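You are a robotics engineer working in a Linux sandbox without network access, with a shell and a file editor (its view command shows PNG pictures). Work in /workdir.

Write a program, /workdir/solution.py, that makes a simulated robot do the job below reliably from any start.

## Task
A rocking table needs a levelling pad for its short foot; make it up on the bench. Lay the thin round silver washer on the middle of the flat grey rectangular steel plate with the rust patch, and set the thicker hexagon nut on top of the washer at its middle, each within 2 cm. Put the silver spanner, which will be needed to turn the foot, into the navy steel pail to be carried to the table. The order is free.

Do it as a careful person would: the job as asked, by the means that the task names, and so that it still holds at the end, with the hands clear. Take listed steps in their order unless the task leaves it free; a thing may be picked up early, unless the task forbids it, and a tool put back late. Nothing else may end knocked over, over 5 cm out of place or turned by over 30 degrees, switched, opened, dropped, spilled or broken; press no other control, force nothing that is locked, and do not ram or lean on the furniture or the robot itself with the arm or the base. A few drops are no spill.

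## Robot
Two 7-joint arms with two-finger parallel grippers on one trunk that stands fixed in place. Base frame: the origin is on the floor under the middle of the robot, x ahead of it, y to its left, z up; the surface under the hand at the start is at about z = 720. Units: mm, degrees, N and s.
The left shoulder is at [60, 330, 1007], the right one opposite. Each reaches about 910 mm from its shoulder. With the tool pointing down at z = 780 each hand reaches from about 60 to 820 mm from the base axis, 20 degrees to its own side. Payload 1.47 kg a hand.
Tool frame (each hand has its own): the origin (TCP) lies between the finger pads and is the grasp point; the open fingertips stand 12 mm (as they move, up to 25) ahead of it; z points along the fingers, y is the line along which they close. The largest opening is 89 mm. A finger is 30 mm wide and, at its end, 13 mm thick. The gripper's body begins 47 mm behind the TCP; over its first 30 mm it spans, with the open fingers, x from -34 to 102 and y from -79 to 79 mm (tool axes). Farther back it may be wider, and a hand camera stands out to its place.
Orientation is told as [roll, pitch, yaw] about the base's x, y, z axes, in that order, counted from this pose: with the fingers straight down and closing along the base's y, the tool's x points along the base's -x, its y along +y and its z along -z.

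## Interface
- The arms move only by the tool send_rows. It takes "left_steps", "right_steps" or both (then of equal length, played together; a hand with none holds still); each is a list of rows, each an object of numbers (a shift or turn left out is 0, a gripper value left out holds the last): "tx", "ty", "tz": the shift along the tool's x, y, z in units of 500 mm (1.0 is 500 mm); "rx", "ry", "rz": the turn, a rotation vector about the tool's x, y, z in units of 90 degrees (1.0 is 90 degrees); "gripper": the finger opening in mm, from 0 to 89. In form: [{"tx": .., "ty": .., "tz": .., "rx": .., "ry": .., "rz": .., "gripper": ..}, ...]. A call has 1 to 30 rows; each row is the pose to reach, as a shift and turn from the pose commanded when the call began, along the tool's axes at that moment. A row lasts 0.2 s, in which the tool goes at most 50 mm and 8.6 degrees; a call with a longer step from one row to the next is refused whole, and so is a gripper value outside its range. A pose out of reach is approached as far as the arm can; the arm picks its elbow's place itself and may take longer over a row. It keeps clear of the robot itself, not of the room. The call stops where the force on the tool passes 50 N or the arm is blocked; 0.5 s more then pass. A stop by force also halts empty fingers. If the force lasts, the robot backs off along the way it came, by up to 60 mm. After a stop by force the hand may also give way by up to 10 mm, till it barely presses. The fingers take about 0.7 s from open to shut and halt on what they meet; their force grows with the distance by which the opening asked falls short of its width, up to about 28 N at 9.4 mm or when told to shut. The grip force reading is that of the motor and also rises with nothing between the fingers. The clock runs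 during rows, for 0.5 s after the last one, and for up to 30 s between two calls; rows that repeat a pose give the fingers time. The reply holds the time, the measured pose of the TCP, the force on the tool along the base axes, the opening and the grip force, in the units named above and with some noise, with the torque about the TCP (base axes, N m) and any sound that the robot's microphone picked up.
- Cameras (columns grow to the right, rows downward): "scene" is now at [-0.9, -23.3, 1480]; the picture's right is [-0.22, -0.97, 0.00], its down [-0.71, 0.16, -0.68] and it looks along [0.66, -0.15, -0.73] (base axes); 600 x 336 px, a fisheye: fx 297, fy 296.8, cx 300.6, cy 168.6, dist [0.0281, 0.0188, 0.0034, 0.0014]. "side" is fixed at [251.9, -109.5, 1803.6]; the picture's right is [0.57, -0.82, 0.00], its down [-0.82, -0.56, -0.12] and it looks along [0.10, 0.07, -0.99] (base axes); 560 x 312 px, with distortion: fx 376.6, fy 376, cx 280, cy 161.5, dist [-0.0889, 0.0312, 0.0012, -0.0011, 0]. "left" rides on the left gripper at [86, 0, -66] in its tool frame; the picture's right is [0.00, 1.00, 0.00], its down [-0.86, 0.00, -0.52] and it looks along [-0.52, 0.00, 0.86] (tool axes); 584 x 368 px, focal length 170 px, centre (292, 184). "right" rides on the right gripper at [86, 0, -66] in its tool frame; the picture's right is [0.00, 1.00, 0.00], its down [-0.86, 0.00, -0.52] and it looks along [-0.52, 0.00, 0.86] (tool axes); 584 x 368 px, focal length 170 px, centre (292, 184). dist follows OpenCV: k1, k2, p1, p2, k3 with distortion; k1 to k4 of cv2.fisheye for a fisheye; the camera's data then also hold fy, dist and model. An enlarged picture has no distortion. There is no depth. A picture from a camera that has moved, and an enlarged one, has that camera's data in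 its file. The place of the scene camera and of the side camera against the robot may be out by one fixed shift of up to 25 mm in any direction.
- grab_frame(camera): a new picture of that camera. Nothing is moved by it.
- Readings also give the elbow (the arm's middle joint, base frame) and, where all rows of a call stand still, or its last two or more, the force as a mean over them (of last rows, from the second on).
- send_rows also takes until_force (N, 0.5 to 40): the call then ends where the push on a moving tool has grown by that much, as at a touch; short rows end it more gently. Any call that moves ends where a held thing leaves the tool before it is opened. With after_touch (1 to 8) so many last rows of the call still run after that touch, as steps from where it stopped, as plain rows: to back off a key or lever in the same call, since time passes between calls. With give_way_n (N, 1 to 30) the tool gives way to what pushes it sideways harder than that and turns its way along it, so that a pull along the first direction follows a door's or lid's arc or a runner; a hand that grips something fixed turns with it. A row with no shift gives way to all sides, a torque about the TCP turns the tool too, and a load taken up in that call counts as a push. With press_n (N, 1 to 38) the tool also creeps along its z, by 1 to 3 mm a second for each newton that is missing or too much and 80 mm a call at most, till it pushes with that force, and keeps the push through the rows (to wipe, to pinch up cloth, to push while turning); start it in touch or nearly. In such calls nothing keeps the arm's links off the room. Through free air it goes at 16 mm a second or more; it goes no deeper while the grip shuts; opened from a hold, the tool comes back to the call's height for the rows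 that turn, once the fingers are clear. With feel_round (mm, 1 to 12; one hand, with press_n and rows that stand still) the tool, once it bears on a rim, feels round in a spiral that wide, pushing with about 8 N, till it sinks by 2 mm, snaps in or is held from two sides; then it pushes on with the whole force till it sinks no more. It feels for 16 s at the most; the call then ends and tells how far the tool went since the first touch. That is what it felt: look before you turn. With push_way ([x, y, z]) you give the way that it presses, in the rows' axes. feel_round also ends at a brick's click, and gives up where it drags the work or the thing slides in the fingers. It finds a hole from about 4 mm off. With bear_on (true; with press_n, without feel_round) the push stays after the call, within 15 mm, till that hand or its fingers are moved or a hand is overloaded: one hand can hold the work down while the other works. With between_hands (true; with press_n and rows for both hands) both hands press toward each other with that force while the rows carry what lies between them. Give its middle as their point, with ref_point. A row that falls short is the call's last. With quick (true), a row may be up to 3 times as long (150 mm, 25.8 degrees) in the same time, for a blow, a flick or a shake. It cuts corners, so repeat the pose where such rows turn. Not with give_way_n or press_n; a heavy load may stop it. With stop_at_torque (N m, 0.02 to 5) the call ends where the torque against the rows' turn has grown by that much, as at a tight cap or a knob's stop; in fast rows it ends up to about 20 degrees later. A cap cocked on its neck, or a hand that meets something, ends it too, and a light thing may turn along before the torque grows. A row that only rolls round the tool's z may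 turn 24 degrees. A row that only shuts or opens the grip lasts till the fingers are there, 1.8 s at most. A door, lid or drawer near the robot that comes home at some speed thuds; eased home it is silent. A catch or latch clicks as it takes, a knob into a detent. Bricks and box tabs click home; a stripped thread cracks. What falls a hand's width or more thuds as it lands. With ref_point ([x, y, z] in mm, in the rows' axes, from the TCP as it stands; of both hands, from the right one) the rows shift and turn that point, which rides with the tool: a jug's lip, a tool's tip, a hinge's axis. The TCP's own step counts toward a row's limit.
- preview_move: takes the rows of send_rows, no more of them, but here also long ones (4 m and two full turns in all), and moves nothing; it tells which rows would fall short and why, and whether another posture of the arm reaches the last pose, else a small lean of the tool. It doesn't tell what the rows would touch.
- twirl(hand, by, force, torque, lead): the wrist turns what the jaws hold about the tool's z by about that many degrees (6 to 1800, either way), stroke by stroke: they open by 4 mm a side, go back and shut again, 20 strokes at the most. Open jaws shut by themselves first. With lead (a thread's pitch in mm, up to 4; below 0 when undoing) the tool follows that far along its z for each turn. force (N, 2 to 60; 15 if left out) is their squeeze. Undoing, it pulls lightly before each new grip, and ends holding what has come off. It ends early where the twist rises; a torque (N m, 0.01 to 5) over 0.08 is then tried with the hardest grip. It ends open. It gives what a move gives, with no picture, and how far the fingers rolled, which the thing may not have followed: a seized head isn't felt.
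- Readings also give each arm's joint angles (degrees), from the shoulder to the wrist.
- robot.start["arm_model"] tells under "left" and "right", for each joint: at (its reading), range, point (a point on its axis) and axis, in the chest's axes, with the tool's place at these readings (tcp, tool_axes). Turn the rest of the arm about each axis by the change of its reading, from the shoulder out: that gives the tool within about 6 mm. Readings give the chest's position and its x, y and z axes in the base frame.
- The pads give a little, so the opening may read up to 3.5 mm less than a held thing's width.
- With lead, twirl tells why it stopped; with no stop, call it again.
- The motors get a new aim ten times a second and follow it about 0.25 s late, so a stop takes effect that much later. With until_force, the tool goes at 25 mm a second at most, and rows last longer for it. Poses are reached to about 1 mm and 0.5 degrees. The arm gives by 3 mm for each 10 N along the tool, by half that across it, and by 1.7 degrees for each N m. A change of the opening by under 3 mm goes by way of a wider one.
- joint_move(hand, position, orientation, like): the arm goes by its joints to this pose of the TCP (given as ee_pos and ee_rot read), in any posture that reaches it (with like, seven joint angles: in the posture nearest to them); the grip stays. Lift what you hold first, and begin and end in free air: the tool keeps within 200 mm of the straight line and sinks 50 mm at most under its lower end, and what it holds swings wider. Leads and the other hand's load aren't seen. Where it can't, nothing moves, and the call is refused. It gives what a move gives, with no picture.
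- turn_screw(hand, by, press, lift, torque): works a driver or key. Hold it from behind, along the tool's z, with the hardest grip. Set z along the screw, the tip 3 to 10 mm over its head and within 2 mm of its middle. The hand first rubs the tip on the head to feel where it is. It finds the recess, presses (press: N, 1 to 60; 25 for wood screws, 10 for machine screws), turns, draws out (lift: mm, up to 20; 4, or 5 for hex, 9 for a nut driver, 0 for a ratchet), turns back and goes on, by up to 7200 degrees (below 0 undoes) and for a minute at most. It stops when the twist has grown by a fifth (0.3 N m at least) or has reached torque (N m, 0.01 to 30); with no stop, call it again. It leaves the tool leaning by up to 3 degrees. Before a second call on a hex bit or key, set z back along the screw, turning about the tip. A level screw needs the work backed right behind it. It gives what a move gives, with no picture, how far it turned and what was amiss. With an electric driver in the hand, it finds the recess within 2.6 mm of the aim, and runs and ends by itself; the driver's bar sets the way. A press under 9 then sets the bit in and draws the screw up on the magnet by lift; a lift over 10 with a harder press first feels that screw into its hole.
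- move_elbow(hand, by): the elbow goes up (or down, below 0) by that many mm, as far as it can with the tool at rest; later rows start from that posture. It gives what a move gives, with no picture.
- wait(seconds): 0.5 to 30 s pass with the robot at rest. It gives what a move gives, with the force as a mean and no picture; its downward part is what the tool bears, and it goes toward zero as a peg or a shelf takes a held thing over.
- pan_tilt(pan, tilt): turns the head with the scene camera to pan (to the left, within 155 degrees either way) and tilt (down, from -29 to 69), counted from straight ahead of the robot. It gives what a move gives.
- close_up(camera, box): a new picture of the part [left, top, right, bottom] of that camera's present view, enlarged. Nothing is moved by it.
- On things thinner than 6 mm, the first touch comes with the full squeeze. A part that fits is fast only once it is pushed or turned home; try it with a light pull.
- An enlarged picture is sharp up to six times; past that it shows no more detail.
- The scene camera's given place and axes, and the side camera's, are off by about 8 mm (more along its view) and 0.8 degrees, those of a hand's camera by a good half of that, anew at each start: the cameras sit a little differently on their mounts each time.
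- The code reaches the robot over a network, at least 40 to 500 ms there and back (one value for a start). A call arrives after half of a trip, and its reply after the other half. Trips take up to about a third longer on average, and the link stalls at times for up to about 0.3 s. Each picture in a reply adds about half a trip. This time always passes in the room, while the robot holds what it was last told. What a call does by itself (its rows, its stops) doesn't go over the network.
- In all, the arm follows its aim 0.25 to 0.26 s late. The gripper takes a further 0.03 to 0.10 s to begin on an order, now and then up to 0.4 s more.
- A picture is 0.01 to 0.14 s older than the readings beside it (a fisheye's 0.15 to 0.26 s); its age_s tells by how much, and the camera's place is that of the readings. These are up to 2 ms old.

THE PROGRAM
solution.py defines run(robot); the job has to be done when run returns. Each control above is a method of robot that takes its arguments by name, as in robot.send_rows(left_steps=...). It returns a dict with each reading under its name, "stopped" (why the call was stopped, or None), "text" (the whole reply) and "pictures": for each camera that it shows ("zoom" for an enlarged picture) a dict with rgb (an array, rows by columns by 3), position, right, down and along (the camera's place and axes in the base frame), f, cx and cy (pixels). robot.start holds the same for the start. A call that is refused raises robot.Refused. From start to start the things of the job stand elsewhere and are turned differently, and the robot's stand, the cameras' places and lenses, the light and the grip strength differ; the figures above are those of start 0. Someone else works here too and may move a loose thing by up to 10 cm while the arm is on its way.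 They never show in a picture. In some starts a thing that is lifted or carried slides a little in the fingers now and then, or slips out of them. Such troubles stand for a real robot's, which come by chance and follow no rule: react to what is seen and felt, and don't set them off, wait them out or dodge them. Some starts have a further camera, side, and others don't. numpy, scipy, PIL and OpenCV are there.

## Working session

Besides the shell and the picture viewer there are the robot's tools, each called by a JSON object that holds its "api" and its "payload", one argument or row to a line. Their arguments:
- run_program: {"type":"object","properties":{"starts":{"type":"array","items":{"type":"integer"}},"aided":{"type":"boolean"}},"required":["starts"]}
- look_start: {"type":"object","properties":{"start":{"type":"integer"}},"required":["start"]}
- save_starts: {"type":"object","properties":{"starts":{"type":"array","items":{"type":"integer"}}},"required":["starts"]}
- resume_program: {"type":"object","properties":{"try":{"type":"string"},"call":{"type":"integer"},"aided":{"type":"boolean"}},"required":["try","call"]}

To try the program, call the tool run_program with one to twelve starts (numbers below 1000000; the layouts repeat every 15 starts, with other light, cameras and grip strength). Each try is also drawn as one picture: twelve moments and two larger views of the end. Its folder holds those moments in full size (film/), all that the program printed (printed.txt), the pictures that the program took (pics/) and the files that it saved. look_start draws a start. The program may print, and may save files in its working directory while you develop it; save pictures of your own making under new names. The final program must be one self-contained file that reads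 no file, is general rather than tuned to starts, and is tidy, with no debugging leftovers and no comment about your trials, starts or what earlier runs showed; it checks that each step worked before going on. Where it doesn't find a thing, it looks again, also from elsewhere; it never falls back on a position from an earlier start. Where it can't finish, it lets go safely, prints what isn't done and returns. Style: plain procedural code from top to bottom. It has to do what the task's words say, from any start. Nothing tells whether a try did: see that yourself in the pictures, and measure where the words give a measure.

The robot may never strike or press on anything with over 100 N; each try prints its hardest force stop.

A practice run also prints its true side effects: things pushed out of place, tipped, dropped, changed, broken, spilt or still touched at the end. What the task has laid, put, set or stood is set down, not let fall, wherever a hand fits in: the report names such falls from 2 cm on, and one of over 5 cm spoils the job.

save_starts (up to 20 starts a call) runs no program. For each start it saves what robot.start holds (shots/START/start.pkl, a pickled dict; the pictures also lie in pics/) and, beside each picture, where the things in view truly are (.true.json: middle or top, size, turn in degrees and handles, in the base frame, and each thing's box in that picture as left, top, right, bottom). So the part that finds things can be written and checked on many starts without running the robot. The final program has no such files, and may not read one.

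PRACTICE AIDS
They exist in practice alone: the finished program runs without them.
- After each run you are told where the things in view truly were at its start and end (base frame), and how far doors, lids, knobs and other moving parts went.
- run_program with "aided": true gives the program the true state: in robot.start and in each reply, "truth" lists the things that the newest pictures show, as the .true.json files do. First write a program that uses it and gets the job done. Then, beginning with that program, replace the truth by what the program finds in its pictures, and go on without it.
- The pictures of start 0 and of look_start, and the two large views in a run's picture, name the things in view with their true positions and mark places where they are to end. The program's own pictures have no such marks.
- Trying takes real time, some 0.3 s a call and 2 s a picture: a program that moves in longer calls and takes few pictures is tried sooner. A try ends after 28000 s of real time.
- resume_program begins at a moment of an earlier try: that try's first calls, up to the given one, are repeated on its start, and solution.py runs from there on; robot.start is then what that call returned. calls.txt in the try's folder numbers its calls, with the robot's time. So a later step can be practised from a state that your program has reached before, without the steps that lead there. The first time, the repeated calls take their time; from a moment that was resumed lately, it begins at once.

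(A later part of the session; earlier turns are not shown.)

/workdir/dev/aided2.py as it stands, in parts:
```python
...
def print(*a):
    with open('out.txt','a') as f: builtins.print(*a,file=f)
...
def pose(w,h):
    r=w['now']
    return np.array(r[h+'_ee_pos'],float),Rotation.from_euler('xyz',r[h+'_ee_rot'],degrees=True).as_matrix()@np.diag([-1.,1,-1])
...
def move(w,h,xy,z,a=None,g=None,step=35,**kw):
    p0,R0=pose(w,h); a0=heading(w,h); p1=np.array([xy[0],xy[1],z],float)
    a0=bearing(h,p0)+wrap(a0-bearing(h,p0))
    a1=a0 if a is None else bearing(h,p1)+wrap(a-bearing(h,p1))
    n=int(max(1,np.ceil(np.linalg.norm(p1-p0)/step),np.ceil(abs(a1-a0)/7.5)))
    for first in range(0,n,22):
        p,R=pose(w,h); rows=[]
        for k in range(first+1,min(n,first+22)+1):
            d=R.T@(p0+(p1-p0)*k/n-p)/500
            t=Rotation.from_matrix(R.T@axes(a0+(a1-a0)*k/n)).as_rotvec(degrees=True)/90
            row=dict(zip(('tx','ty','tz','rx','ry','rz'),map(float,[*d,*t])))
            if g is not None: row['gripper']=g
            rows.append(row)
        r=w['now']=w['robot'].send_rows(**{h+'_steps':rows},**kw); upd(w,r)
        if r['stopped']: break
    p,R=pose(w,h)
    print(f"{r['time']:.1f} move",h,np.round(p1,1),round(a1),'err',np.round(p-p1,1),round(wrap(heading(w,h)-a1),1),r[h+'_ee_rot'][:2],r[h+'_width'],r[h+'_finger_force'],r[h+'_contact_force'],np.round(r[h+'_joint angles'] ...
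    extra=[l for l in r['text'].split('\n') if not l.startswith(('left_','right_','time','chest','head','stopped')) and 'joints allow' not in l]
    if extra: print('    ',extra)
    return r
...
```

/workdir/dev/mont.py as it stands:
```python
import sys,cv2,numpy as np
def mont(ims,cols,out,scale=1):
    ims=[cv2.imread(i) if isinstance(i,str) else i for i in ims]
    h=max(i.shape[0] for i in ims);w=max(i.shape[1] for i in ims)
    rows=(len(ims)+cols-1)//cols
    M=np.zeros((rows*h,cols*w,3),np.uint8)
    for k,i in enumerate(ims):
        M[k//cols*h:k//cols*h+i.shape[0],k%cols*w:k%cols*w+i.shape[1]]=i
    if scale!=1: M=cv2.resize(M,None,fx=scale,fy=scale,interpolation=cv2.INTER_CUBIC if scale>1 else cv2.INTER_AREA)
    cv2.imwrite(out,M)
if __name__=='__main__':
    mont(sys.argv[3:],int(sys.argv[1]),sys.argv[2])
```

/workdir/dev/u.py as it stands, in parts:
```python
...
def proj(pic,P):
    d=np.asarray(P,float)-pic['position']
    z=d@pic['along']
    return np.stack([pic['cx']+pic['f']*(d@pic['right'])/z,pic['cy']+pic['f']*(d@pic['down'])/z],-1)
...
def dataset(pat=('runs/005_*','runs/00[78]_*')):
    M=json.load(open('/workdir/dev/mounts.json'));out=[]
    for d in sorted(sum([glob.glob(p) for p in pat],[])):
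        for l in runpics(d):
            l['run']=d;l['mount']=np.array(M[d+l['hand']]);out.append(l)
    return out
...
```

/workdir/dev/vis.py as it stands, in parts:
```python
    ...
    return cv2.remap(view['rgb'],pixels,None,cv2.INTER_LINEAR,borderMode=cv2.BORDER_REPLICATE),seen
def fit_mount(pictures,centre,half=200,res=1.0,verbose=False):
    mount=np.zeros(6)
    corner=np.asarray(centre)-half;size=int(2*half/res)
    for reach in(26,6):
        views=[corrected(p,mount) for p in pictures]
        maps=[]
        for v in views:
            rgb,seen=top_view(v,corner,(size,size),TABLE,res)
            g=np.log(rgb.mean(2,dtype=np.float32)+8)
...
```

View /workdir/view/a.png

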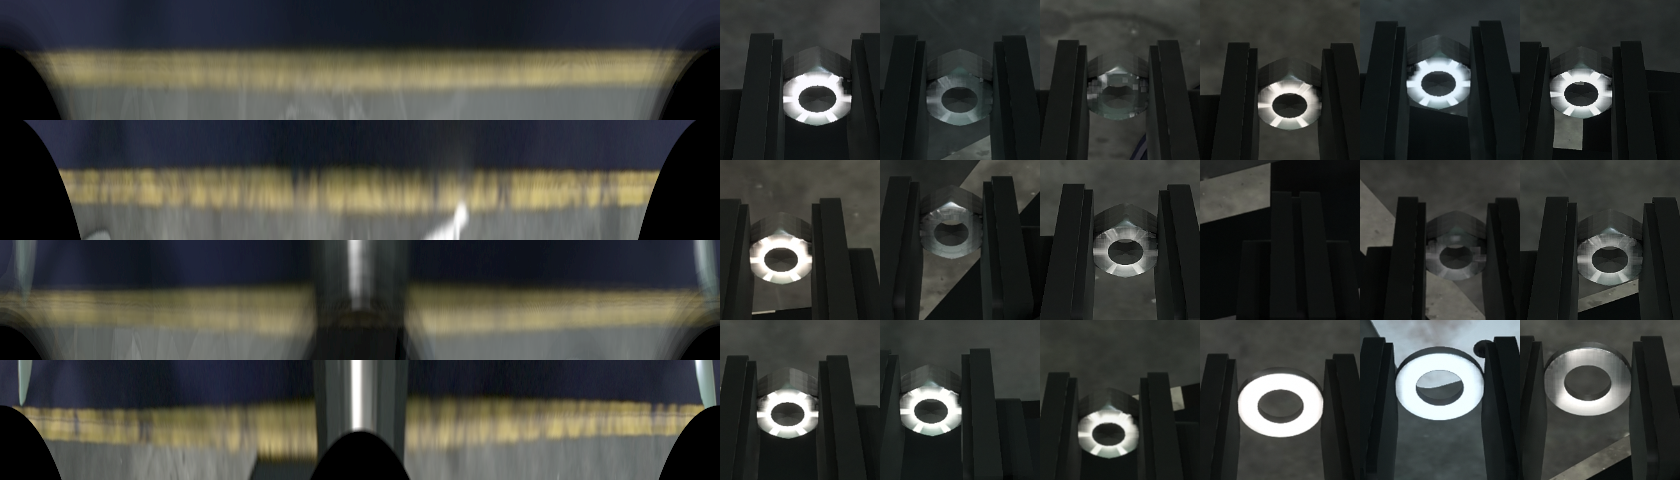

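```bash
cd /workdir; cat > solution.py <<'E'
"""Put the spanner into the pail, and stack washer and nut on the middle of the plate.

Units are mm, degrees and N in the base frame. The fingers always point straight
down; a hand's heading is the direction of its tool x axis, where its camera sits.
A step that does not work raises RuntimeError and is tried again from a fresh look.
"""
import cv2
import numpy as np
from scipy.optimize import least_squares
from scipy.spatial.transform import Rotation

BENCH = 720.0
TRAVEL = 935.0          # fingers and load clear the pail's rim at this height
HOVER = 50.0            # a small part is looked at and carried this far above its floor
SIDE = {"left": 1, "right": -1}
SHOULDER = {"left": np.array([60.0, 330.0]), "right": np.array([60.0, -330.0])}
REACH = (215.0, 690.0)  # distance from the shoulder at which a hand works on the bench
WORK_AREA = np.array([[130.0, -650.0], [850.0, 650.0]])
PLATE_THICKNESS, WASHER_THICKNESS, PAIL_FLOOR = 5.0, 2.5, 4.0

# Ground plans, as a rectangle's half length and half width and a rounding about it.
PLAN = {"washer": (0, 0, 12), "nut": (0, 0, 9.5), "plate": (49, 24, 11),
        "spanner": (73, 0, 15), "pail": (0, 0, 100)}

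# The hand's body, knuckles and camera seen from above, in the tool frame.
HAND_PLAN = np.array([(x, y) for x in (-36, 0, 36) for y in (-50, -25, 0, 25, 50)]
                     + [(x, y) for x in (75, 110) for y in (-16, 16)] + [(0, -67), (0, 67)])

# opening: on the approach; closing: the openings asked for, one after the other;
# held: widths that mean a good grip; press: how far the tool goes on from the touch;
# ahead: where the thing's middle may lie along the tool's x, the best place first.
# The thin washer springs out of a hard grip. The spanner is held off its middle,
# so that the camera too fits into the pail.
GRIP = {
    "washer": dict(opening=36, closing=(32, 28, 24, 20), held=(21.8, 26), press=1.0,
                   ahead=(0, 4, -4, 7, -7)),
    "nut": dict(opening=29, closing=(24, 20, 16, 12, 7), held=(13.5, 20), press=-2.0,
                ahead=(0, 4, -4, 8, -8)),
    "spanner": dict(opening=28, closing=(22, 18, 14, 10, 6, 0), held=(9, 19), press=0.5,
                    ahead=(32,)),
}


# ---------------------------------------------------------------- plane geometry

def require(condition, complaint):
    if not condition:
        raise RuntimeError(complaint)


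def wrap(angle):
    return (angle + 180) % 360 - 180


def turn(angle):
    c, s = np.cos(np.radians(angle)), np.sin(np.radians(angle))
    return np.array([[c, -s], [s, c]])


def unit(angle):
    return turn(angle)[:, 0]


def distance(a, b):
    return float(np.linalg.norm(np.subtract(a, b)))


def arc(x, y, radius, first=0, last=360, corners=73):
    angles = np.radians(np.linspace(first, last, corners))
    return np.column_stack([x + radius * np.cos(angles), y + radius * np.sin(angles)])


def outline(spacing, *lines):
    """Rows of x, y and line direction, evenly spaced along the given polylines."""
    rows = []
    for line in map(np.array, lines):
        way = np.r_[0, np.cumsum(np.linalg.norm(np.diff(line, axis=0), axis=1))]
        marks = np.linspace(0, way[-1], int(way[-1] / spacing) + 2)
        points = np.column_stack([np.interp(marks, way, column) for column in line.T])
        dx, dy = np.diff(points, axis=0).T
        rows.append(np.column_stack([(points[1:] + points[:-1]) / 2,
                                     np.degrees(np.arctan2(dy, dx))]))
    return np.vstack(rows)


# ---------------------------------------------------------------- what things look like

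WASHER_RIM = outline(0.6, arc(0, 0, 12))
WASHER_HOLE = outline(0.6, arc(0, 0, 6.5))
NUT_HEXAGON = outline(0.6, arc(0, 0, 9.35, corners=7))
NUT_HOLE = outline(0.6, arc(0, 0, 4.3))
PLATE_EDGE = outline(1.2, np.vstack([arc(49, 24, 11, 0, 90), arc(-49, 24, 11, 90, 180),
                                     arc(-49, -24, 11, 180, 270), arc(49, -24, 11, 270, 360),
                                     [(60, 24)]]), arc(48, 0, 4.3), arc(-48, 0, 4.3))
SPANNER_SHAFT = outline(1.2, [(-66, -6), (0, -6.2), (40, -8), (62, -11)],
                        [(-66, 6), (-30, 5), (40, 5.4), (60, 7.5)])
SPANNER_ENDS = outline(1.2, [(62, -11), (66, -13.3), (72, -14.8), (78, -13.8), (83, -10.5),
                             (86.5, -4.5), (72.5, -7.2), (68.5, -3), (67.5, 1), (69, 5.8),
                             (82.5, 9.8), (79, 13.2), (73, 14.5), (67, 13), (60, 7.5)],
                       arc(-77.3, 0.5, 10.3, 35, 325), arc(-77.3, 0.5, 7))
PAIL_RIM = outline(1.4, arc(0, 0, 92.1), arc(0, 0, 99.6))

# parts: outlines that must all show; top: their height above the thing's floor;
# grain: mm a pixel for the rough search; sure and weak: the least score for a thing
# at a new place and for one at the place where it is expected.
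SHAPE = {
    "washer": dict(parts=[WASHER_RIM, WASHER_HOLE], top=2.5, grain=0.7, angles=[0],
                   sure=0.62, weak=0.4),
    "nut": dict(parts=[NUT_HEXAGON, NUT_HOLE], top=7.5, grain=0.6, angles=range(0, 60, 15),
                sure=0.55, weak=0.3),
    "plate": dict(parts=[PLATE_EDGE], top=5, grain=1.6, angles=range(0, 180, 4),
                  sure=0.56, weak=0.42),
    "spanner": dict(parts=[SPANNER_SHAFT, SPANNER_ENDS], top=5, grain=1.6,
                    angles=range(0, 180, 3), sure=0.55, weak=0.3),
    "pail": dict(parts=[PAIL_RIM], top=148, grain=1.8, angles=[0], sure=0.4, weak=0.3),
    "washer rim": dict(parts=[WASHER_RIM], top=2.5, grain=0.6, angles=[0], weak=0.45),
    "nut hole": dict(parts=[NUT_HOLE], top=7.5, grain=0.5, angles=[0], weak=0.6),
}


# ---------------------------------------------------------------- pictures

def corrected(picture, mount):
    """A picture with its camera's pose, put right by the mount's shift and turn."""
    frame = np.column_stack([picture["right"], picture["down"], picture["along"]])
    return dict(rgb=np.asarray(picture["rgb"]), f=picture["f"],
                middle=np.array([picture["cx"], picture["cy"]]),
                eye=picture["position"] + frame @ mount[:3],
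                frame=frame @ Rotation.from_rotvec(mount[3:], degrees=True).as_matrix())


def to_pixel(view, xy, z):
    local = (np.insert(np.asarray(xy, float), 2, z, axis=-1) - view["eye"]) @ view["frame"]
    return view["middle"] + view["f"] * local[..., :2] / np.maximum(local[..., 2:], 1e-3)


def to_plane(view, pixels, z):
    rays = np.insert((pixels - view["middle"]) / view["f"], 2, 1, axis=-1) @ view["frame"].T
    return view["eye"][:2] + rays[..., :2] * (z - view["eye"][2]) / np.minimum(rays[..., 2:], -1e-3)


def top_view(view, low, high, z, grain):
    """The level plane at height z as seen from above, in log shades, and what of it is in view."""
    grid = np.dstack(np.meshgrid(*[np.arange(a, b + grain, grain) for a, b in zip(low, high)]))
    pixels = (to_pixel(view, grid, z) - 0.5).astype(np.float32)
    seen = ((pixels >= 0) & (pixels <= np.array(view["rgb"].shape[1::-1]) - 1)).all(axis=2)
    rgb = cv2.remap(view["rgb"], pixels, None, cv2.INTER_LINEAR, borderMode=cv2.BORDER_REPLICATE)
    return np.log(rgb.astype(np.float32) + 12), seen


def edge_field(view, low, high, z, grain):
    """Edge directions as doubled angles, since bare metal may show brighter or darker."""
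    shade, seen = top_view(view, low, high, z, grain)
    shade = cv2.GaussianBlur(shade, (0, 0), 1.0)
    gx = cv2.Sobel(shade, cv2.CV_32F, 1, 0, scale=1 / 8)
    gy = cv2.Sobel(shade, cv2.CV_32F, 0, 1, scale=1 / 8)
    weight = seen / ((gx * gx + gy * gy).mean(axis=2) + 0.002)
    return np.dstack([(gy * gy - gx * gx).mean(axis=2) * weight,
                      (-2 * gx * gy).mean(axis=2) * weight]).astype(np.float32)


def turned(part, angle):
    """An outline's points after a turn, and its directions as doubled angles."""
    twice = np.radians(2 * (part[:, 2] + angle))
    return part[:, :2] @ turn(angle).T, np.column_stack([np.cos(twice), np.sin(twice)])


def extent(name):
    return max(np.hypot(part[:, 0], part[:, 1]).max() for part in SHAPE[name]["parts"])


def joint_score(scores):
    return (np.mean(scores, axis=0) + np.min(scores, axis=0)) / 2


def rough_matches(view, name, low, high, z):
    """The three likeliest places of a shape in an area, as score, place and angle."""
    shape = SHAPE[name]
    grain = shape["grain"]
    half = int(extent(name) / grain) + 2
    field = edge_field(view, low - half * grain, high + half * grain, z, grain)
    maps = []
    for angle in shape["angles"]:
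        scores = []
        for part in shape["parts"]:
            points, ways = turned(part, angle)
            cols, rows = np.round(points / grain).astype(int).T + half
            stencil = np.zeros((2 * half + 1, 2 * half + 1, 2), np.float32)
            np.add.at(stencil, (rows, cols), ways / len(ways))
            scores.append(cv2.matchTemplate(field, stencil, cv2.TM_CCORR))
        maps.append(joint_score(scores))
    best, which = np.max(maps, axis=0), np.argmax(maps, axis=0)
    matches = []
    for _ in range(3):
        _, score, _, (col, row) = cv2.minMaxLoc(best)
        matches.append((score, low + grain * np.array([col, row]), shape["angles"][which[row, col]]))
        cv2.circle(best, (col, row), half // 2, -1, -1)
    return matches


def fine_match(view, name, xy, angle, z):
    """Score, place and angle of the best fit near a rough match."""
    shape, size = SHAPE[name], extent(name)
    grain = 0.38 * shape["grain"]
    low = xy - size - 12
    field = edge_field(view, low, xy + size + 12, z, grain)
    shifts = np.mgrid[-2:3, -2:3].reshape(2, -1).T
    twists = np.arange(-2, 3) if len(shape["angles"]) > 1 else np.zeros(1)
    lies = [(1, 0), (-1, 0), (1, 180), (-1, 180)] if name == "spanner" else [(1, 0)]
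    fits = []
    for face, about in lies:
        fit = (0, xy, angle + about)
        for step in grain * np.array([2.5, 1.5, 1.0, 0.5]):
            places, trials = fit[1] + step * shifts, []
            for trial in fit[2] + twists * np.degrees(step / size):
                scores = []
                for part in shape["parts"]:
                    points, ways = turned(part * [1, face, face], trial)
                    cells = ((places[:, None] + points - low) / grain).astype(np.float32)
                    edges = cv2.remap(field, cells, None, cv2.INTER_LINEAR)
                    scores.append((edges * ways).sum(axis=2).mean(axis=1))
                score = joint_score(scores)
                trials.append((score.max(), places[score.argmax()], trial))
            fit = max(trials, key=lambda found: found[0])
        fits.append(fit)
    return max(fits, key=lambda found: found[0])


def best_match(view, name, xy, radius, z):
    rough = rough_matches(view, name, xy - radius, xy + radius, z)
    return max((fine_match(view, name, place, angle, z) for score, place, angle in rough
                if score >= min(rough[0][0], 0.8 * rough[0][0])), key=lambda found: found[0])


def texture_pairs(views, low, high, slack):
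    """Pixels at which two views show the same patch of the bench top."""
    maps = []
    for view in views:
        shade, seen = top_view(view, low, high, BENCH, 1.0)
        grey = shade.mean(axis=2)
        detail = cv2.GaussianBlur(grey, (0, 0), 1) - cv2.GaussianBlur(grey, (0, 0), 6)
        maps.append((np.clip(detail, -0.12, 0.12), seen))
    (first, first_seen), (second, second_seen) = maps
    half, border, pairs = 20, 20 + slack, []
    for row in range(border, first.shape[0] - border, half):
        for col in range(border, first.shape[1] - border, half):
            patch = np.s_[row - half:row + half + 1, col - half:col + half + 1]
            if not (first_seen[patch].all() and second_seen[patch].all()):
                continue
            window = second[row - border:row + border + 1, col - border:col + border + 1]
            score = cv2.matchTemplate(window, first[patch], cv2.TM_CCOEFF_NORMED)
            _, best, _, (x, y) = cv2.minMaxLoc(score)
            if best > 0.6 and 0 < x < 2 * slack and 0 < y < 2 * slack:
                before, after = score[[y, y - 1], [x - 1, x]], score[[y, y + 1], [x + 1, x]]
                peak = (before - after) / (2 * (before + after - 2 * best) - 1e-9) + [x, y] - slack
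                pairs.append([(col, row), peak + (col, row)])
    places = low + np.reshape(pairs, (-1, 2, 2))
    return to_pixel(views[0], places[:, 0], BENCH), to_pixel(views[1], places[:, 1], BENCH)


def mount_misfit(mount, pictures, pairs):
    views = [corrected(picture, mount) for picture in pictures]
    gaps = [(to_plane(views[a], in_a, BENCH) - to_plane(views[b], in_b, BENCH)).ravel()
            for (a, b), (in_a, in_b) in pairs.items()]
    return np.concatenate(gaps + [mount / [10, 10, 10, 1, 1, 1]])


def fit_mount(pictures, middle):
    """The camera's error that makes all views of the bench agree, and how many patches do."""
    mount = np.zeros(6)
    for slack in (40, 6):
        views = [corrected(picture, mount) for picture in pictures]
        pairs = {(a, b): texture_pairs([views[a], views[b]], middle - 180 - slack,
                                       middle + 180 + slack, slack)
                 for b in range(len(views)) for a in range(b)}
        for scale in (4, 1, 0.4):
            mount = least_squares(mount_misfit, mount, args=(pictures, pairs),
                                  loss="cauchy", f_scale=scale).x
    gaps = np.linalg.norm(mount_misfit(mount, pictures, pairs)[:-6].reshape(-1, 2), axis=1)
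    return mount, int((gaps < 1).sum())


# ---------------------------------------------------------------- moving

def pose_in(reading, hand):
    turned_by = Rotation.from_euler("xyz", reading[hand + "_ee_rot"], degrees=True).as_matrix()
    return np.array(reading[hand + "_ee_pos"], float), turned_by @ np.diag([-1.0, 1.0, -1.0])


def stance(job, hand):
    """A hand's place on the ground plan, its height and its heading."""
    position, axes = pose_in(job["reading"], hand)
    return position[:2], position[2], np.degrees(np.arctan2(axes[1, 0], axes[0, 0]))


def outward(hand, xy):
    dx, dy = xy - SHOULDER[hand]
    return np.degrees(np.arctan2(dy, dx))


def way_to(job, hand, xy, z, heading, step):
    """Poses along a straight line; the wrist turns the way that keeps off its end stop."""
    here, height, facing = stance(job, hand)
    xy = np.asarray(xy, float)
    first = np.array([*here, height, outward(hand, here) + wrap(facing - outward(hand, here))])
    last = np.array([*xy, z, first[3]])
    if heading is not None:
        last[3] = outward(hand, xy) + wrap(heading - outward(hand, xy))
    count = max(1, distance(first[:3], last[:3]) / step, abs(last[3] - first[3]) / 7.5)
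    return np.linspace(first, last, int(np.ceil(count)) + 1)[1:]


def send(job, hand, rows, **options):
    job["reading"] = job["robot"].send_rows(**{hand + "_steps": rows}, **options)
    return not job["reading"]["stopped"]


def follow(job, hand, poses, opening=None, **options):
    """Go through the poses; False if the arm was stopped on the way."""
    for first in range(0, len(poses), 22):
        position, axes = pose_in(job["reading"], hand)
        rows = []
        for x, y, z, heading in poses[first:first + 22]:
            c, s = unit(heading)
            wanted = np.array([[c, s, 0], [s, -c, 0], [0, 0, -1]])
            shift = axes.T @ ([x, y, z] - position) / 500
            twist = Rotation.from_matrix(axes.T @ wanted).as_rotvec(degrees=True) / 90
            rows.append(dict(zip(("tx", "ty", "tz", "rx", "ry", "rz"), map(float, [*shift, *twist]))))
            if opening is not None:
                rows[-1]["gripper"] = opening
        if not send(job, hand, rows, **options):
            return False
    return True


def move(job, hand, xy, z, heading=None, opening=None, step=35):
    done = follow(job, hand, way_to(job, hand, xy, z, heading, step), opening)
    require(done, f"the {hand} hand {job['reading']['stopped']}")
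    here, height, _ = stance(job, hand)
    require(distance([*here, height], [*xy, z]) < 8, f"the {hand} hand fell short of its aim")


def rise(job, hand, z=TRAVEL):
    here, height, _ = stance(job, hand)
    if height < z - 5:
        move(job, hand, here, z, step=20)


def park(job, hand):
    spot = np.array([320.0, 380.0 * SIDE[hand]])
    if distance(stance(job, hand)[0], spot) > 10:
        rise(job, hand)
        move(job, hand, spot, 1020, outward(hand, spot))


def fly(job, hand, xy, z, heading, opening=None):
    """Go to a pose at or above travel height, with the other hand out of the way."""
    park(job, "right" if hand == "left" else "left")
    rise(job, hand)
    move(job, hand, xy, z, heading, opening)


def feel_down(job, hand, xy, z, force=3.0):
    """Sink till a touch, slowly near the expected height z; gives how far above z it ended."""
    free = True
    if stance(job, hand)[1] > z + 13:
        free = follow(job, hand, way_to(job, hand, xy, z + 10, None, 8), until_force=force + 1)
    if free:
        follow(job, hand, way_to(job, hand, xy, z - 7, None, 1.8), until_force=force)
    return stance(job, hand)[1] - z


def tip_ahead(opening):
    """How far the fingertips stand ahead of the TCP; they swing on links 50 mm long."""
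    return np.sqrt(50 ** 2 - (opening / 2 - 10.5) ** 2) - 24.6


def holds(job, hand, name):
    least, most = GRIP[name]["held"]
    return least < job["reading"][hand + "_width"] < most and job["reading"][hand + "_finger_force"] > 3


def let_go(job, hand):
    opening = min(89.0, job["reading"][hand + "_width"] + 11)
    send(job, hand, [{"gripper": opening}] * 3)
    job["load"] = None
    here, height, _ = stance(job, hand)
    move(job, hand, here, height + 25, step=8)


# ---------------------------------------------------------------- room to work in

def gap(job, name, points):
    """Distance of points from a thing's ground plan, below zero inside it."""
    if name not in job["places"]:
        return np.full(np.shape(points)[:-1], np.inf)
    xy, angle = job["places"][name]
    beyond = np.abs((points - xy) @ turn(angle)) - PLAN[name][:2]
    return (np.linalg.norm(np.maximum(beyond, 0), axis=-1)
            + np.minimum(beyond.max(axis=-1), 0) - PLAN[name][2])


def pail_gap(job, xy, heading):
    return gap(job, "pail", xy + HAND_PLAN @ turn(heading).T).min()


def supports(job, name, xy):
    """What a thing at this place rests on, apart from the bench, with the thicknesses."""
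    below = {"washer": {"plate": PLATE_THICKNESS}, "spanner": {"pail": PAIL_FLOOR},
             "nut": {"plate": PLATE_THICKNESS, "washer": WASHER_THICKNESS}}.get(name, {})
    return {other: thickness for other, thickness in below.items() if gap(job, other, xy) < 0}


def floor_under(job, name, xy):
    return BENCH + sum(supports(job, name, xy).values())


def hand_for(*places):
    """The hand that best reaches all these places."""
    strain = {}
    for hand in SIDE:
        spans = [distance(xy, SHOULDER[hand]) for xy in places]
        strain[hand] = max(spans) + 20 * (max(0, REACH[0] - min(spans)) + max(0, max(spans) - REACH[1]))
    return min(strain, key=strain.get)


def pose_cost(job, hand, xy, heading):
    """How badly a low pose suits the wrist, the arm's reach and the pail's nearness."""
    twist = abs(wrap(heading - outward(hand, xy)))
    span = distance(xy, SHOULDER[hand])
    return (0.2 * twist + 30 * max(0, twist - 150) + 5 * max(0, REACH[0] - span, span - REACH[1])
            + 0.5 * max(0, 35 - pail_gap(job, xy, heading)) ** 2)


def plan_grip(job, hand, name):
    """TCP place and heading for gripping a thing, with the fingers clear of its neighbours."""
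    xy, angle = job["places"][name]
    grip = GRIP[name]
    every = {"washer": 10, "nut": 60, "spanner": 180}[name]
    across = np.linspace(grip["held"][0] / 2, grip["opening"] / 2 + 8, 4)
    tips = np.array([(x, side * y) for x in (-15, -7, 0, 7, 15) for y in across for side in (1, -1)])
    neighbours = [other for other in PLAN if other != name and other not in supports(job, name, xy)]
    plans = []
    for heading in angle + np.arange(0, 360, every):
        for ahead in grip["ahead"]:
            spot = xy - ahead * unit(heading)
            room = min(gap(job, other, spot + tips @ turn(heading).T).min() for other in neighbours)
            repeats = sum(other == name and distance(place, xy) < 8 and abs(wrap(2 * (tried - heading))) < 50
                          for other, place, tried in job["missed"])
            cost = (pose_cost(job, hand, spot, heading) + 40 * max(0, 3 - room)
                    + 3 * abs(ahead - grip["ahead"][0]) + 40 * repeats)
            plans.append((cost, spot, heading))
    return min(plans, key=lambda plan: plan[0])[1:]


def go_low(job, hand, xy, z, heading, opening=None):
    """Go to a pose near the bench: straight if the pail leaves room, else over its rim."""
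    require(pail_gap(job, xy, heading) > 3, "the pail leaves no room for the hand")
    way = way_to(job, hand, xy, z, heading, 10)
    if any(pose[2] < TRAVEL - 10 and pail_gap(job, pose[:2], pose[3]) < 20 for pose in way):
        if distance(stance(job, hand)[0], xy) > 8 or abs(wrap(stance(job, hand)[2] - heading)) > 5:
            fly(job, hand, xy, TRAVEL, heading, opening)
    move(job, hand, xy, z, heading, opening, step=25)


# ---------------------------------------------------------------- looking

def enlarged(job, hand, box):
    picture = job["robot"].close_up(camera=hand, box=[int(edge) for edge in box])["pictures"]["zoom"]
    return corrected(picture, job["mounts"][hand])


def view_of(job, hand, xy, z, radius):
    """An enlarged picture of a level disc, as far as the hand's camera sees it."""
    start = job["robot"].start
    view = corrected(start["pictures"][hand], job["mounts"][hand])
    (was, was_axes), (now, now_axes) = pose_in(start, hand), pose_in(job["reading"], hand)
    since = now_axes @ was_axes.T
    view.update(eye=now + since @ (view["eye"] - was), frame=since @ view["frame"])
    size = np.array(view["rgb"].shape[1::-1])
    pixels = np.clip(to_pixel(view, arc(*xy, radius), z), 0, size)
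    half = size / 2 * np.clip((np.ptp(pixels, axis=0) / size).max(), 1 / 6, 1)
    middle = np.clip((pixels.min(axis=0) + pixels.max(axis=0)) / 2, half, size - half)
    return enlarged(job, hand, [*(middle - half), *(middle + half)])


def look(job, hand, name, xy, radius, floor, least="weak"):
    """Place and angle of a shape within a radius of xy, or None."""
    z = floor + SHAPE[name]["top"]
    view = view_of(job, hand, xy, z, radius + extent(name) + 3)
    score, place, angle = best_match(view, name, xy, radius, z)
    if name == "plate" and not rusty(view, place, z):
        return None
    return (place, angle) if score >= SHAPE[name][least] else None


def rusty(view, xy, z):
    shade, _ = top_view(view, xy - 32, xy + 32, z, 1.0)
    redness = cv2.GaussianBlur(shade[..., 0] - shade[..., 2], (0, 0), 1.5)
    return np.percentile(redness, 95) - np.percentile(redness, 15) > 0.08


def track(job, hand, name, xy=None, least="weak"):
    """Look for a thing at about xy, or where it was last seen, and note its place."""
    xy = job["places"][name][0] if xy is None else xy
    found = look(job, hand, name, xy, 14, floor_under(job, name, xy), least)
    if found:
        job["places"][name] = found
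    return found


def scan(job, hand, name, view, low, high):
    """Look closely at whatever resembles a thing in a wide view, till it is found."""
    z = BENCH + SHAPE[name]["top"]
    corners = to_plane(view, np.array([(0, 0), (0, 1), (1, 0), (1, 1)]) * view["rgb"].shape[1::-1], z)
    low = np.max([low, corners.min(axis=0), WORK_AREA[0]], axis=0)
    high = np.min([high, corners.max(axis=0), WORK_AREA[1]], axis=0)
    if (high <= low).any():
        return False
    return any(score > 0.3 and track(job, hand, name, xy, "sure")
               for score, xy, _ in rough_matches(view, name, low, high, z))


def search(job, name, hand):
    """Search the bench for a thing, from one lookout after another."""
    other = "right" if hand == "left" else "left"
    boxes = [(0, 0, 584, 368)] + [(left, top, left + 222, top + 140)
                                  for top in (0, 95) for left in (181, 40, 322)]
    for x, y, heading in ((480, 130, 0), (340, 330, 180), (620, 250, 20), (330, 0, 0)):
        for searcher in (hand, other):
            fly(job, searcher, (x, y * SIDE[searcher]), 1050, heading * SIDE[searcher], 89)
            for box in boxes:
                if scan(job, searcher, name, enlarged(job, searcher, box), *WORK_AREA):
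                    return
    raise RuntimeError(f"the {name} is nowhere to be seen")


def look_down(job, hand, name):
    """Bring a hand's camera over the place where a thing was last seen."""
    xy = job["places"][name][0]
    heading = outward(hand, xy)
    span = np.clip(distance(xy, SHOULDER[hand]) - 45, *REACH)
    spot = SHOULDER[hand] + span * unit(heading)
    fly(job, hand, (max(spot[0], 230), spot[1]), 1010 if name == "pail" else TRAVEL, heading, 36)


def find(job, name, hand):
    """Get a thing's present place from above; it may have been moved since it was last seen."""
    for _ in range(3):
        if name not in job["places"]:
            search(job, name, hand)
        xy = job["places"][name][0]
        look_down(job, hand, name)
        if track(job, hand, name, least="weak" if supports(job, name, xy) else "sure"):
            return job["places"][name][0]
        view = view_of(job, hand, xy, BENCH + SHAPE[name]["top"], 125 + extent(name))
        if not scan(job, hand, name, view, xy - 125, xy + 125):
            del job["places"][name]
    raise RuntimeError(f"the {name} is not found again from above")


def calibrate(job, hand):
    """Measure how a hand's camera sits on its mount, from three views of the bench."""
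    side = SIDE[hand]
    for middle in (np.array([400.0, 150.0 * side]), np.array([430.0, 280.0 * side])):
        pictures = []
        for (dx, dy), z, heading in (((0, 0), 1000, 180), ((-20, 70), 950, -100), ((0, -50), 960, -10)):
            fly(job, hand, middle + (dx, dy * side), z, heading * side, 89)
            pictures.append(job["robot"].close_up(camera=hand, box=[117, 5, 467, 225])["pictures"]["zoom"])
        mount, agreeing = fit_mount(pictures, middle)
        if agreeing >= 60:
            job["mounts"][hand] = mount
            return
    print(f"The {hand} camera could not be checked; its given pose is used.")


# ---------------------------------------------------------------- handling

def reach_round(job, hand, name):
    """Stand the open fingers round a thing; False if it has moved meanwhile."""
    xy, angle = job["places"][name]
    opening = GRIP[name]["opening"]
    spot, heading = plan_grip(job, hand, name)
    z = floor_under(job, name, xy) + tip_ahead(opening)
    go_low(job, hand, spot, z + HOVER, heading, opening)
    seen = track(job, hand, name)
    if not seen or distance(seen[0], xy) > 4:
        return False
    if name != "spanner":
        spot = spot + seen[0] - xy
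    above = feel_down(job, hand, spot, z)
    seen = track(job, hand, name)
    if not seen or distance(seen[0], xy) > 5:
        return False
    job["missed"].append((name, xy, heading))
    require(above < 8, f"the fingers met something beside the {name}")
    return True


def pick(job, hand, name):
    """Grip a thing and lift it a little; job["load"] then tells how it is held."""
    for _ in range(4):
        xy = find(job, name, hand)
        if reach_round(job, hand, name):
            break
    else:
        raise RuntimeError(f"the {name} does not stay in view")
    grip, floor = GRIP[name], floor_under(job, name, xy)
    press = grip["press"] - supports(job, name, xy).get("washer", 0)
    openings = [grip["opening"]] * 2 + list(grip["closing"]) + [grip["closing"][-1]] * 3
    send(job, hand, [{"tz": press / 500, "gripper": opening} for opening in openings])
    here, height, heading = stance(job, hand)
    job["load"] = dict(name=name, hand=hand, origin=(here, height, heading), hang=height - floor,
                       ahead=(job["places"][name][0] - here) @ unit(heading))
    require(holds(job, hand, name), f"the fingers did not get hold of the {name}")
    move(job, hand, here, height + HOVER, step=12)
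    require(holds(job, hand, name), f"the {name} slipped out on lifting")
    job["missed"].pop()


def measure_load(job):
    """How far ahead of the TCP the held thing's middle is now; it may have slid."""
    load = job["load"]
    require(holds(job, load["hand"], load["name"]), f"the {load['name']} slipped out")
    here, height, heading = stance(job, load["hand"])
    seen = look(job, load["hand"], load["name"], here + load["ahead"] * unit(heading), 14,
                height - load["hang"])
    if seen and abs((seen[0] - here) @ unit(heading + 90)) < 5:
        load["ahead"] = (seen[0] - here) @ unit(heading)
    return load["ahead"]


def stack(job, name, base):
    """Set the washer on the plate, or the nut on the washer."""
    hand = hand_for(job["places"][name][0], job["places"][base][0])
    pick(job, hand, name)
    floor = BENCH + PLATE_THICKNESS + (WASHER_THICKNESS if name == "nut" else 0)
    z = floor + job["load"]["hang"]
    for _ in range(4):
        xy, facing = job["places"][base][0], stance(job, hand)[2]
        heading = min(facing + np.arange(0, 360, 10),
                      key=lambda way: pose_cost(job, hand, xy - 10 * unit(way), way)
                      + 0.3 * abs(wrap(way - facing)))
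        go_low(job, hand, xy - 15 * unit(heading), z + HOVER - 5, heading)
        ahead = measure_load(job)
        if not track(job, hand, base):
            view = view_of(job, hand, xy, floor, 125 + extent(base))
            require(scan(job, hand, base, view, xy - 125, xy + 125), f"the {base} has gone")
        if distance(job["places"][base][0], xy) < 6:
            break
    else:
        raise RuntimeError(f"the {base} does not stay in place")
    xy = job["places"][base][0]
    spot = xy - ahead * unit(heading)
    move(job, hand, spot, z + 12, heading, step=15)
    above = feel_down(job, hand, spot, z, force=2.5)
    require(holds(job, hand, name), f"the {name} slipped out")
    require(above < 7, f"something is in the way on the {base}")
    job["places"][name] = (xy, 0.0)
    let_go(job, hand)


def stow_spanner(job):
    """Lay the spanner flat on the pail's floor, with the hand inside the pail."""
    hand = hand_for(job["places"]["spanner"][0], job["places"]["pail"][0])
    pick(job, hand, "spanner")
    z = BENCH + PAIL_FLOOR + job["load"]["hang"]
    for _ in range(4):
        xy = job["places"]["pail"][0]
        heading = outward(hand, xy)
        fly(job, hand, xy - job["load"]["ahead"] * unit(heading), TRAVEL, heading)
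        ahead = measure_load(job)
        require(23 < ahead < 41, "the spanner has slid too far for the hand to fit into the pail")
        if not track(job, hand, "pail"):
            view = view_of(job, hand, xy, BENCH + SHAPE["pail"]["top"], 250)
            require(scan(job, hand, "pail", view, xy - 125, xy + 125), "the pail has gone")
        if distance(job["places"]["pail"][0], xy) > 6:
            continue
        xy = job["places"]["pail"][0]
        spot = xy - ahead * unit(heading)
        move(job, hand, spot, TRAVEL - 15, heading)
        above = feel_down(job, hand, spot, z)
        if 4 < above < 35 and holds(job, hand, "spanner"):
            above = feel_down(job, hand, spot, z, force=7)
        require(holds(job, hand, "spanner"), "the spanner slipped out")
        if above < 12:
            job["places"]["spanner"] = (xy, heading)
            let_go(job, hand)
            return
    raise RuntimeError("the spanner does not go down into the pail")


def recover(job):
    """After a failed step: set down what is still held where it came from, and get clear."""
    load = job["load"]
    if load:
        hand, name = load["hand"], load["name"]
        xy, z, heading = load["origin"]
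        here, _, facing = stance(job, hand)
        if not holds(job, hand, name):
            job["places"][name] = (here + load["ahead"] * unit(facing), facing)
        else:
            fly(job, hand, xy, TRAVEL, heading)
            move(job, hand, xy, z + HOVER, heading, step=20)
            feel_down(job, hand, xy, z)
        let_go(job, hand)
    for hand in SIDE:
        rise(job, hand)


# ---------------------------------------------------------------- checking

def spanner_is_stowed(job):
    hand = hand_for(job["places"]["pail"][0])
    pail = find(job, "pail", hand)
    inside = look(job, hand, "spanner", pail, 30, BENCH + PAIL_FLOOR)
    if inside:
        job["places"]["spanner"] = inside
    return bool(inside)


def part_to_move(job):
    """The part of the pad that is not yet in its place, or None."""
    hand = hand_for(job["places"]["plate"][0])
    middle = find(job, "plate", hand)
    top = BENCH + PLATE_THICKNESS
    nut = look(job, hand, "nut hole", middle, 22, top + WASHER_THICKNESS)
    washer = look(job, hand, "washer rim" if nut else "washer", middle, 16, top)
    for name, seen in (("washer", washer), ("nut", nut)):
        if seen:
            job["places"][name] = seen
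    if not washer or distance(washer[0], middle) > (15 if nut else 7):
        return "washer"
    if not nut or distance(nut[0], washer[0]) > 4.5:
        return "nut"
    print(f"The washer is {distance(washer[0], middle):.0f} mm off the plate's middle, "
          f"the nut {distance(nut[0], washer[0]):.0f} mm off the washer's.")
    return None


# ---------------------------------------------------------------- the job

def locate(job, names, hand):
    for name in names:
        if name not in job["places"]:
            search(job, name, hand)


def work_on_spanner(job):
    """True if the spanner is seen in the pail; else one try to put it there."""
    locate(job, ["pail"], "right")
    if spanner_is_stowed(job):
        return True
    locate(job, ["spanner"], "right")
    stow_spanner(job)
    return False


def work_on_pad(job):
    """True if the pad is seen to be made up; else one try with the next part."""
    locate(job, ["plate"], "left")
    part = part_to_move(job)
    if part is None:
        return True
    locate(job, ["washer", "nut"], "left")
    stack(job, part, "plate" if part == "washer" else "washer")
    return False


def attempt(job, step, *arguments):
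    """Run a step; if it fails, say why and bring the hands back to a safe state."""
    try:
        return step(job, *arguments)
    except (RuntimeError, job["robot"].Refused) as trouble:
        print(f"At {job['reading']['time']:.0f} s: {trouble}")
    for _ in range(3):
        try:
            recover(job)
            break
        except (RuntimeError, job["robot"].Refused) as trouble:
            print(f"While getting clear: {trouble}")
    return False


def run(robot):
    job = dict(robot=robot, reading=robot.start, places={}, load=None, missed=[],
               mounts={hand: np.zeros(6) for hand in SIDE})
    attempt(job, calibrate, "left")
    attempt(job, calibrate, "right")
    stowed = any(attempt(job, work_on_spanner) for _ in range(8))
    stacked = any(attempt(job, work_on_pad) for _ in range(12))
    for hand in SIDE:
        attempt(job, park, hand)
    print("The spanner is in the pail." if stowed else "Not done: the spanner is not in the pail.")
    print("The pad is made up." if stacked else "Not done: washer and nut are not stacked on the plate.")
E
cat > dev/ev2.py <<'E'
import sys,time;sys.path[:0]=['/workdir/dev','/workdir']
from u import *
import solution as S
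D=dataset()
def ev(name,tags,tn,rad=14):
  for tag in tags.split(','):
    rows=[];t0=time.time()
    for l in D:
        if l['tag']!=tag: continue
        if 'held' in tag and l['width']<5: continue
        t=l['truth'][tn];v=S.corrected(load(l['file']),l['mount'])
        z=t['centre'][2]-dict(washer=1.2,nut=4,plate=2.4,spanner=4,pail=75)[tn]+S.SHAPE[name]['top']
        c=np.array(t['centre'][:2]);uv=S.to_pixel(v,c,z)
        if not((uv>25).all() and (uv<[559,343]).all()): continue
        s,p,a=S.best_match(v,name,c+[3,-4],rad,z)
        r=0
        if name=='plate':
            sh,_=S.top_view(v,p-32,p+32,z,1.);rd=cv2.GaussianBlur(sh[...,0]-sh[...,2],(0,0),1.5);r=np.percentile(rd,95)-np.percentile(rd,15)
        rows.append((s,np.linalg.norm(p-c),r,l['file'][5:]))
    A=np.array([r[:3] for r in rows])
    print(name,tag,len(A),'score',np.percentile(A[:,0],[0,10,50,100]).round(2),'err',np.percentile(A[:,1],[50,90,100]).round(1),'rust',A[:,2].min().round(2),'t',round((time.time()-t0)/len(A),2),min(rows)[3])
ev('pail','survey,pail_high,spanner_over,pail_done','pail')
ev('spanner','spanner_high,spanner_low,spanner_grip,spanner_held,spanner_over,pail_done','spanner')
ev('spanner','pail_high','pail',30)
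ev('plate','tile,plate_target,nut_placed_high','plate')
ev('washer rim','nut_placed_high','washer',16)
ev('nut hole','nut_placed_high','nut',22)
ev('nut hole','washer_placed_high','washer',22)
ev('washer','washer_grip,washer_held','washer')
ev('nut','nut_high,nut_low,nut_grip,nut_held','nut')
E
python3 dev/ev2.py
```

```text
pail survey 30 score [0.25 0.44 0.65 0.76] err [2.1 5.2 8.6] rust 0.0 t 0.08 008_start9/pics/003_left.png
pail pail_high 16 score [0.63 0.65 0.71 0.78] err [0.8 1.3 1.7] rust 0.0 t 0.07 008_start8/pics/087_zoom.png
pail spanner_over 15 score [0.32 0.55 0.6  0.7 ] err [0.7 1.5 2.2] rust 0.0 t 0.07 007_start1/pics/108_zoom.png
pail pail_done 14 score [0.63 0.65 0.7  0.78] err [0.6 1.3 1.7] rust 0.0 t 0.08 007_start3/pics/111_zoom.png
spanner spanner_high 16 score [0.75 0.81 0.88 0.92] err [0.7 1.1 1.2] rust 0.0 t 0.57 008_start8/pics/089_zoom.png
spanner spanner_low 16 score [0.69 0.72 0.81 0.91] err [1.  1.8 3. ] rust 0.0 t 0.58 007_start3/pics/092_zoom.png
spanner spanner_grip 16 score [0.35 0.41 0.48 0.55] err [0.8 2.3 3.2] rust 0.0 t 0.57 008_start8/pics/097_zoom.png
spanner spanner_held 15 score [0.25 0.27 0.35 0.49] err [ 2.1  8.4 11.6] rust 0.0 t 0.59 007_start5/pics/098_zoom.png
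spanner spanner_over 15 score [0.2  0.37 0.46 0.82] err [1.1 2.  2.2] rust 0.0 t 0.55 008_start10/pics/108_zoom.png
spanner pail_done 14 score [0.59 0.64 0.71 0.83] err [0.8 1.4 2.7] rust 0.0 t 0.46 008_start12/pics/126_zoom.png
spanner pail_high 16 score [0.05 0.05 0.07 0.08] err [40.9 45.4 46.5] rust 0.0 t 0.54 007_start2/pics/104_zoom.png
plate tile 32 score [0.31 0.64 0.79 0.95] err [1.  1.9 3.2] rust 0.41 t 0.19 007_start2/pics/013_zoom.png
plate plate_target 22 score [0.7  0.74 0.84 0.97] err [0.4 0.6 0.9] rust 0.36 t 0.21 007_start5/pics/037_zoom.png
plate nut_placed_high 13 score [0.58 0.92 0.95 0.97] err [0.5 0.9 0.9] rust 0.25 t 0.18 008_start10/pics/080_zoom.png
washer rim nut_placed_high 15 score [0.81 0.84 0.89 0.97] err [0.6 0.9 1. ] rust 0.0 t 0.03 008_start13/pics/091_zoom.png
nut hole nut_placed_high 15 score [0.76 0.93 0.96 0.97] err [0.5 0.9 1.2] rust 0.0 t 0.02 007_start5/pics/073_zoom.png
nut hole washer_placed_high 12 score [0.34 0.37 0.38 0.4 ] err [1.8 2.2 2.5] rust 0.0 t 0.04 008_start9/pics/045_zoom.png
washer washer_grip 16 score [0.17 0.59 0.96 0.98] err [0.7 1.2 7.2] rust 0.0 t 0.03 008_start10/pics/049_zoom.png
washer washer_held 25 score [0.56 0.87 0.94 0.97] err [0.8 1.2 1.7] rust 0.0 t 0.02 007_start7/pics/056_zoom.png
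nut nut_high 16 score [0.79 0.84 0.87 0.91] err [0.5 0.7 1.2] rust 0.0 t 0.04 007_start2/pics/068_zoom.png
nut nut_low 16 score [0.69 0.71 0.79 0.84] err [0.5 0.9 1.1] rust 0.0 t 0.05 007_start2/pics/070_zoom.png
nut nut_grip 15 score [0.3  0.46 0.66 0.73] err [0.7 1.7 5. ] rust 0.0 t 0.04 007_start1/pics/066_zoom.png
nut nut_held 30 score [0.34 0.47 0.67 0.8 ] err [0.9 1.7 2.7] rust 0.0 t 0.05 007_start2/pics/077_zoom.png
```

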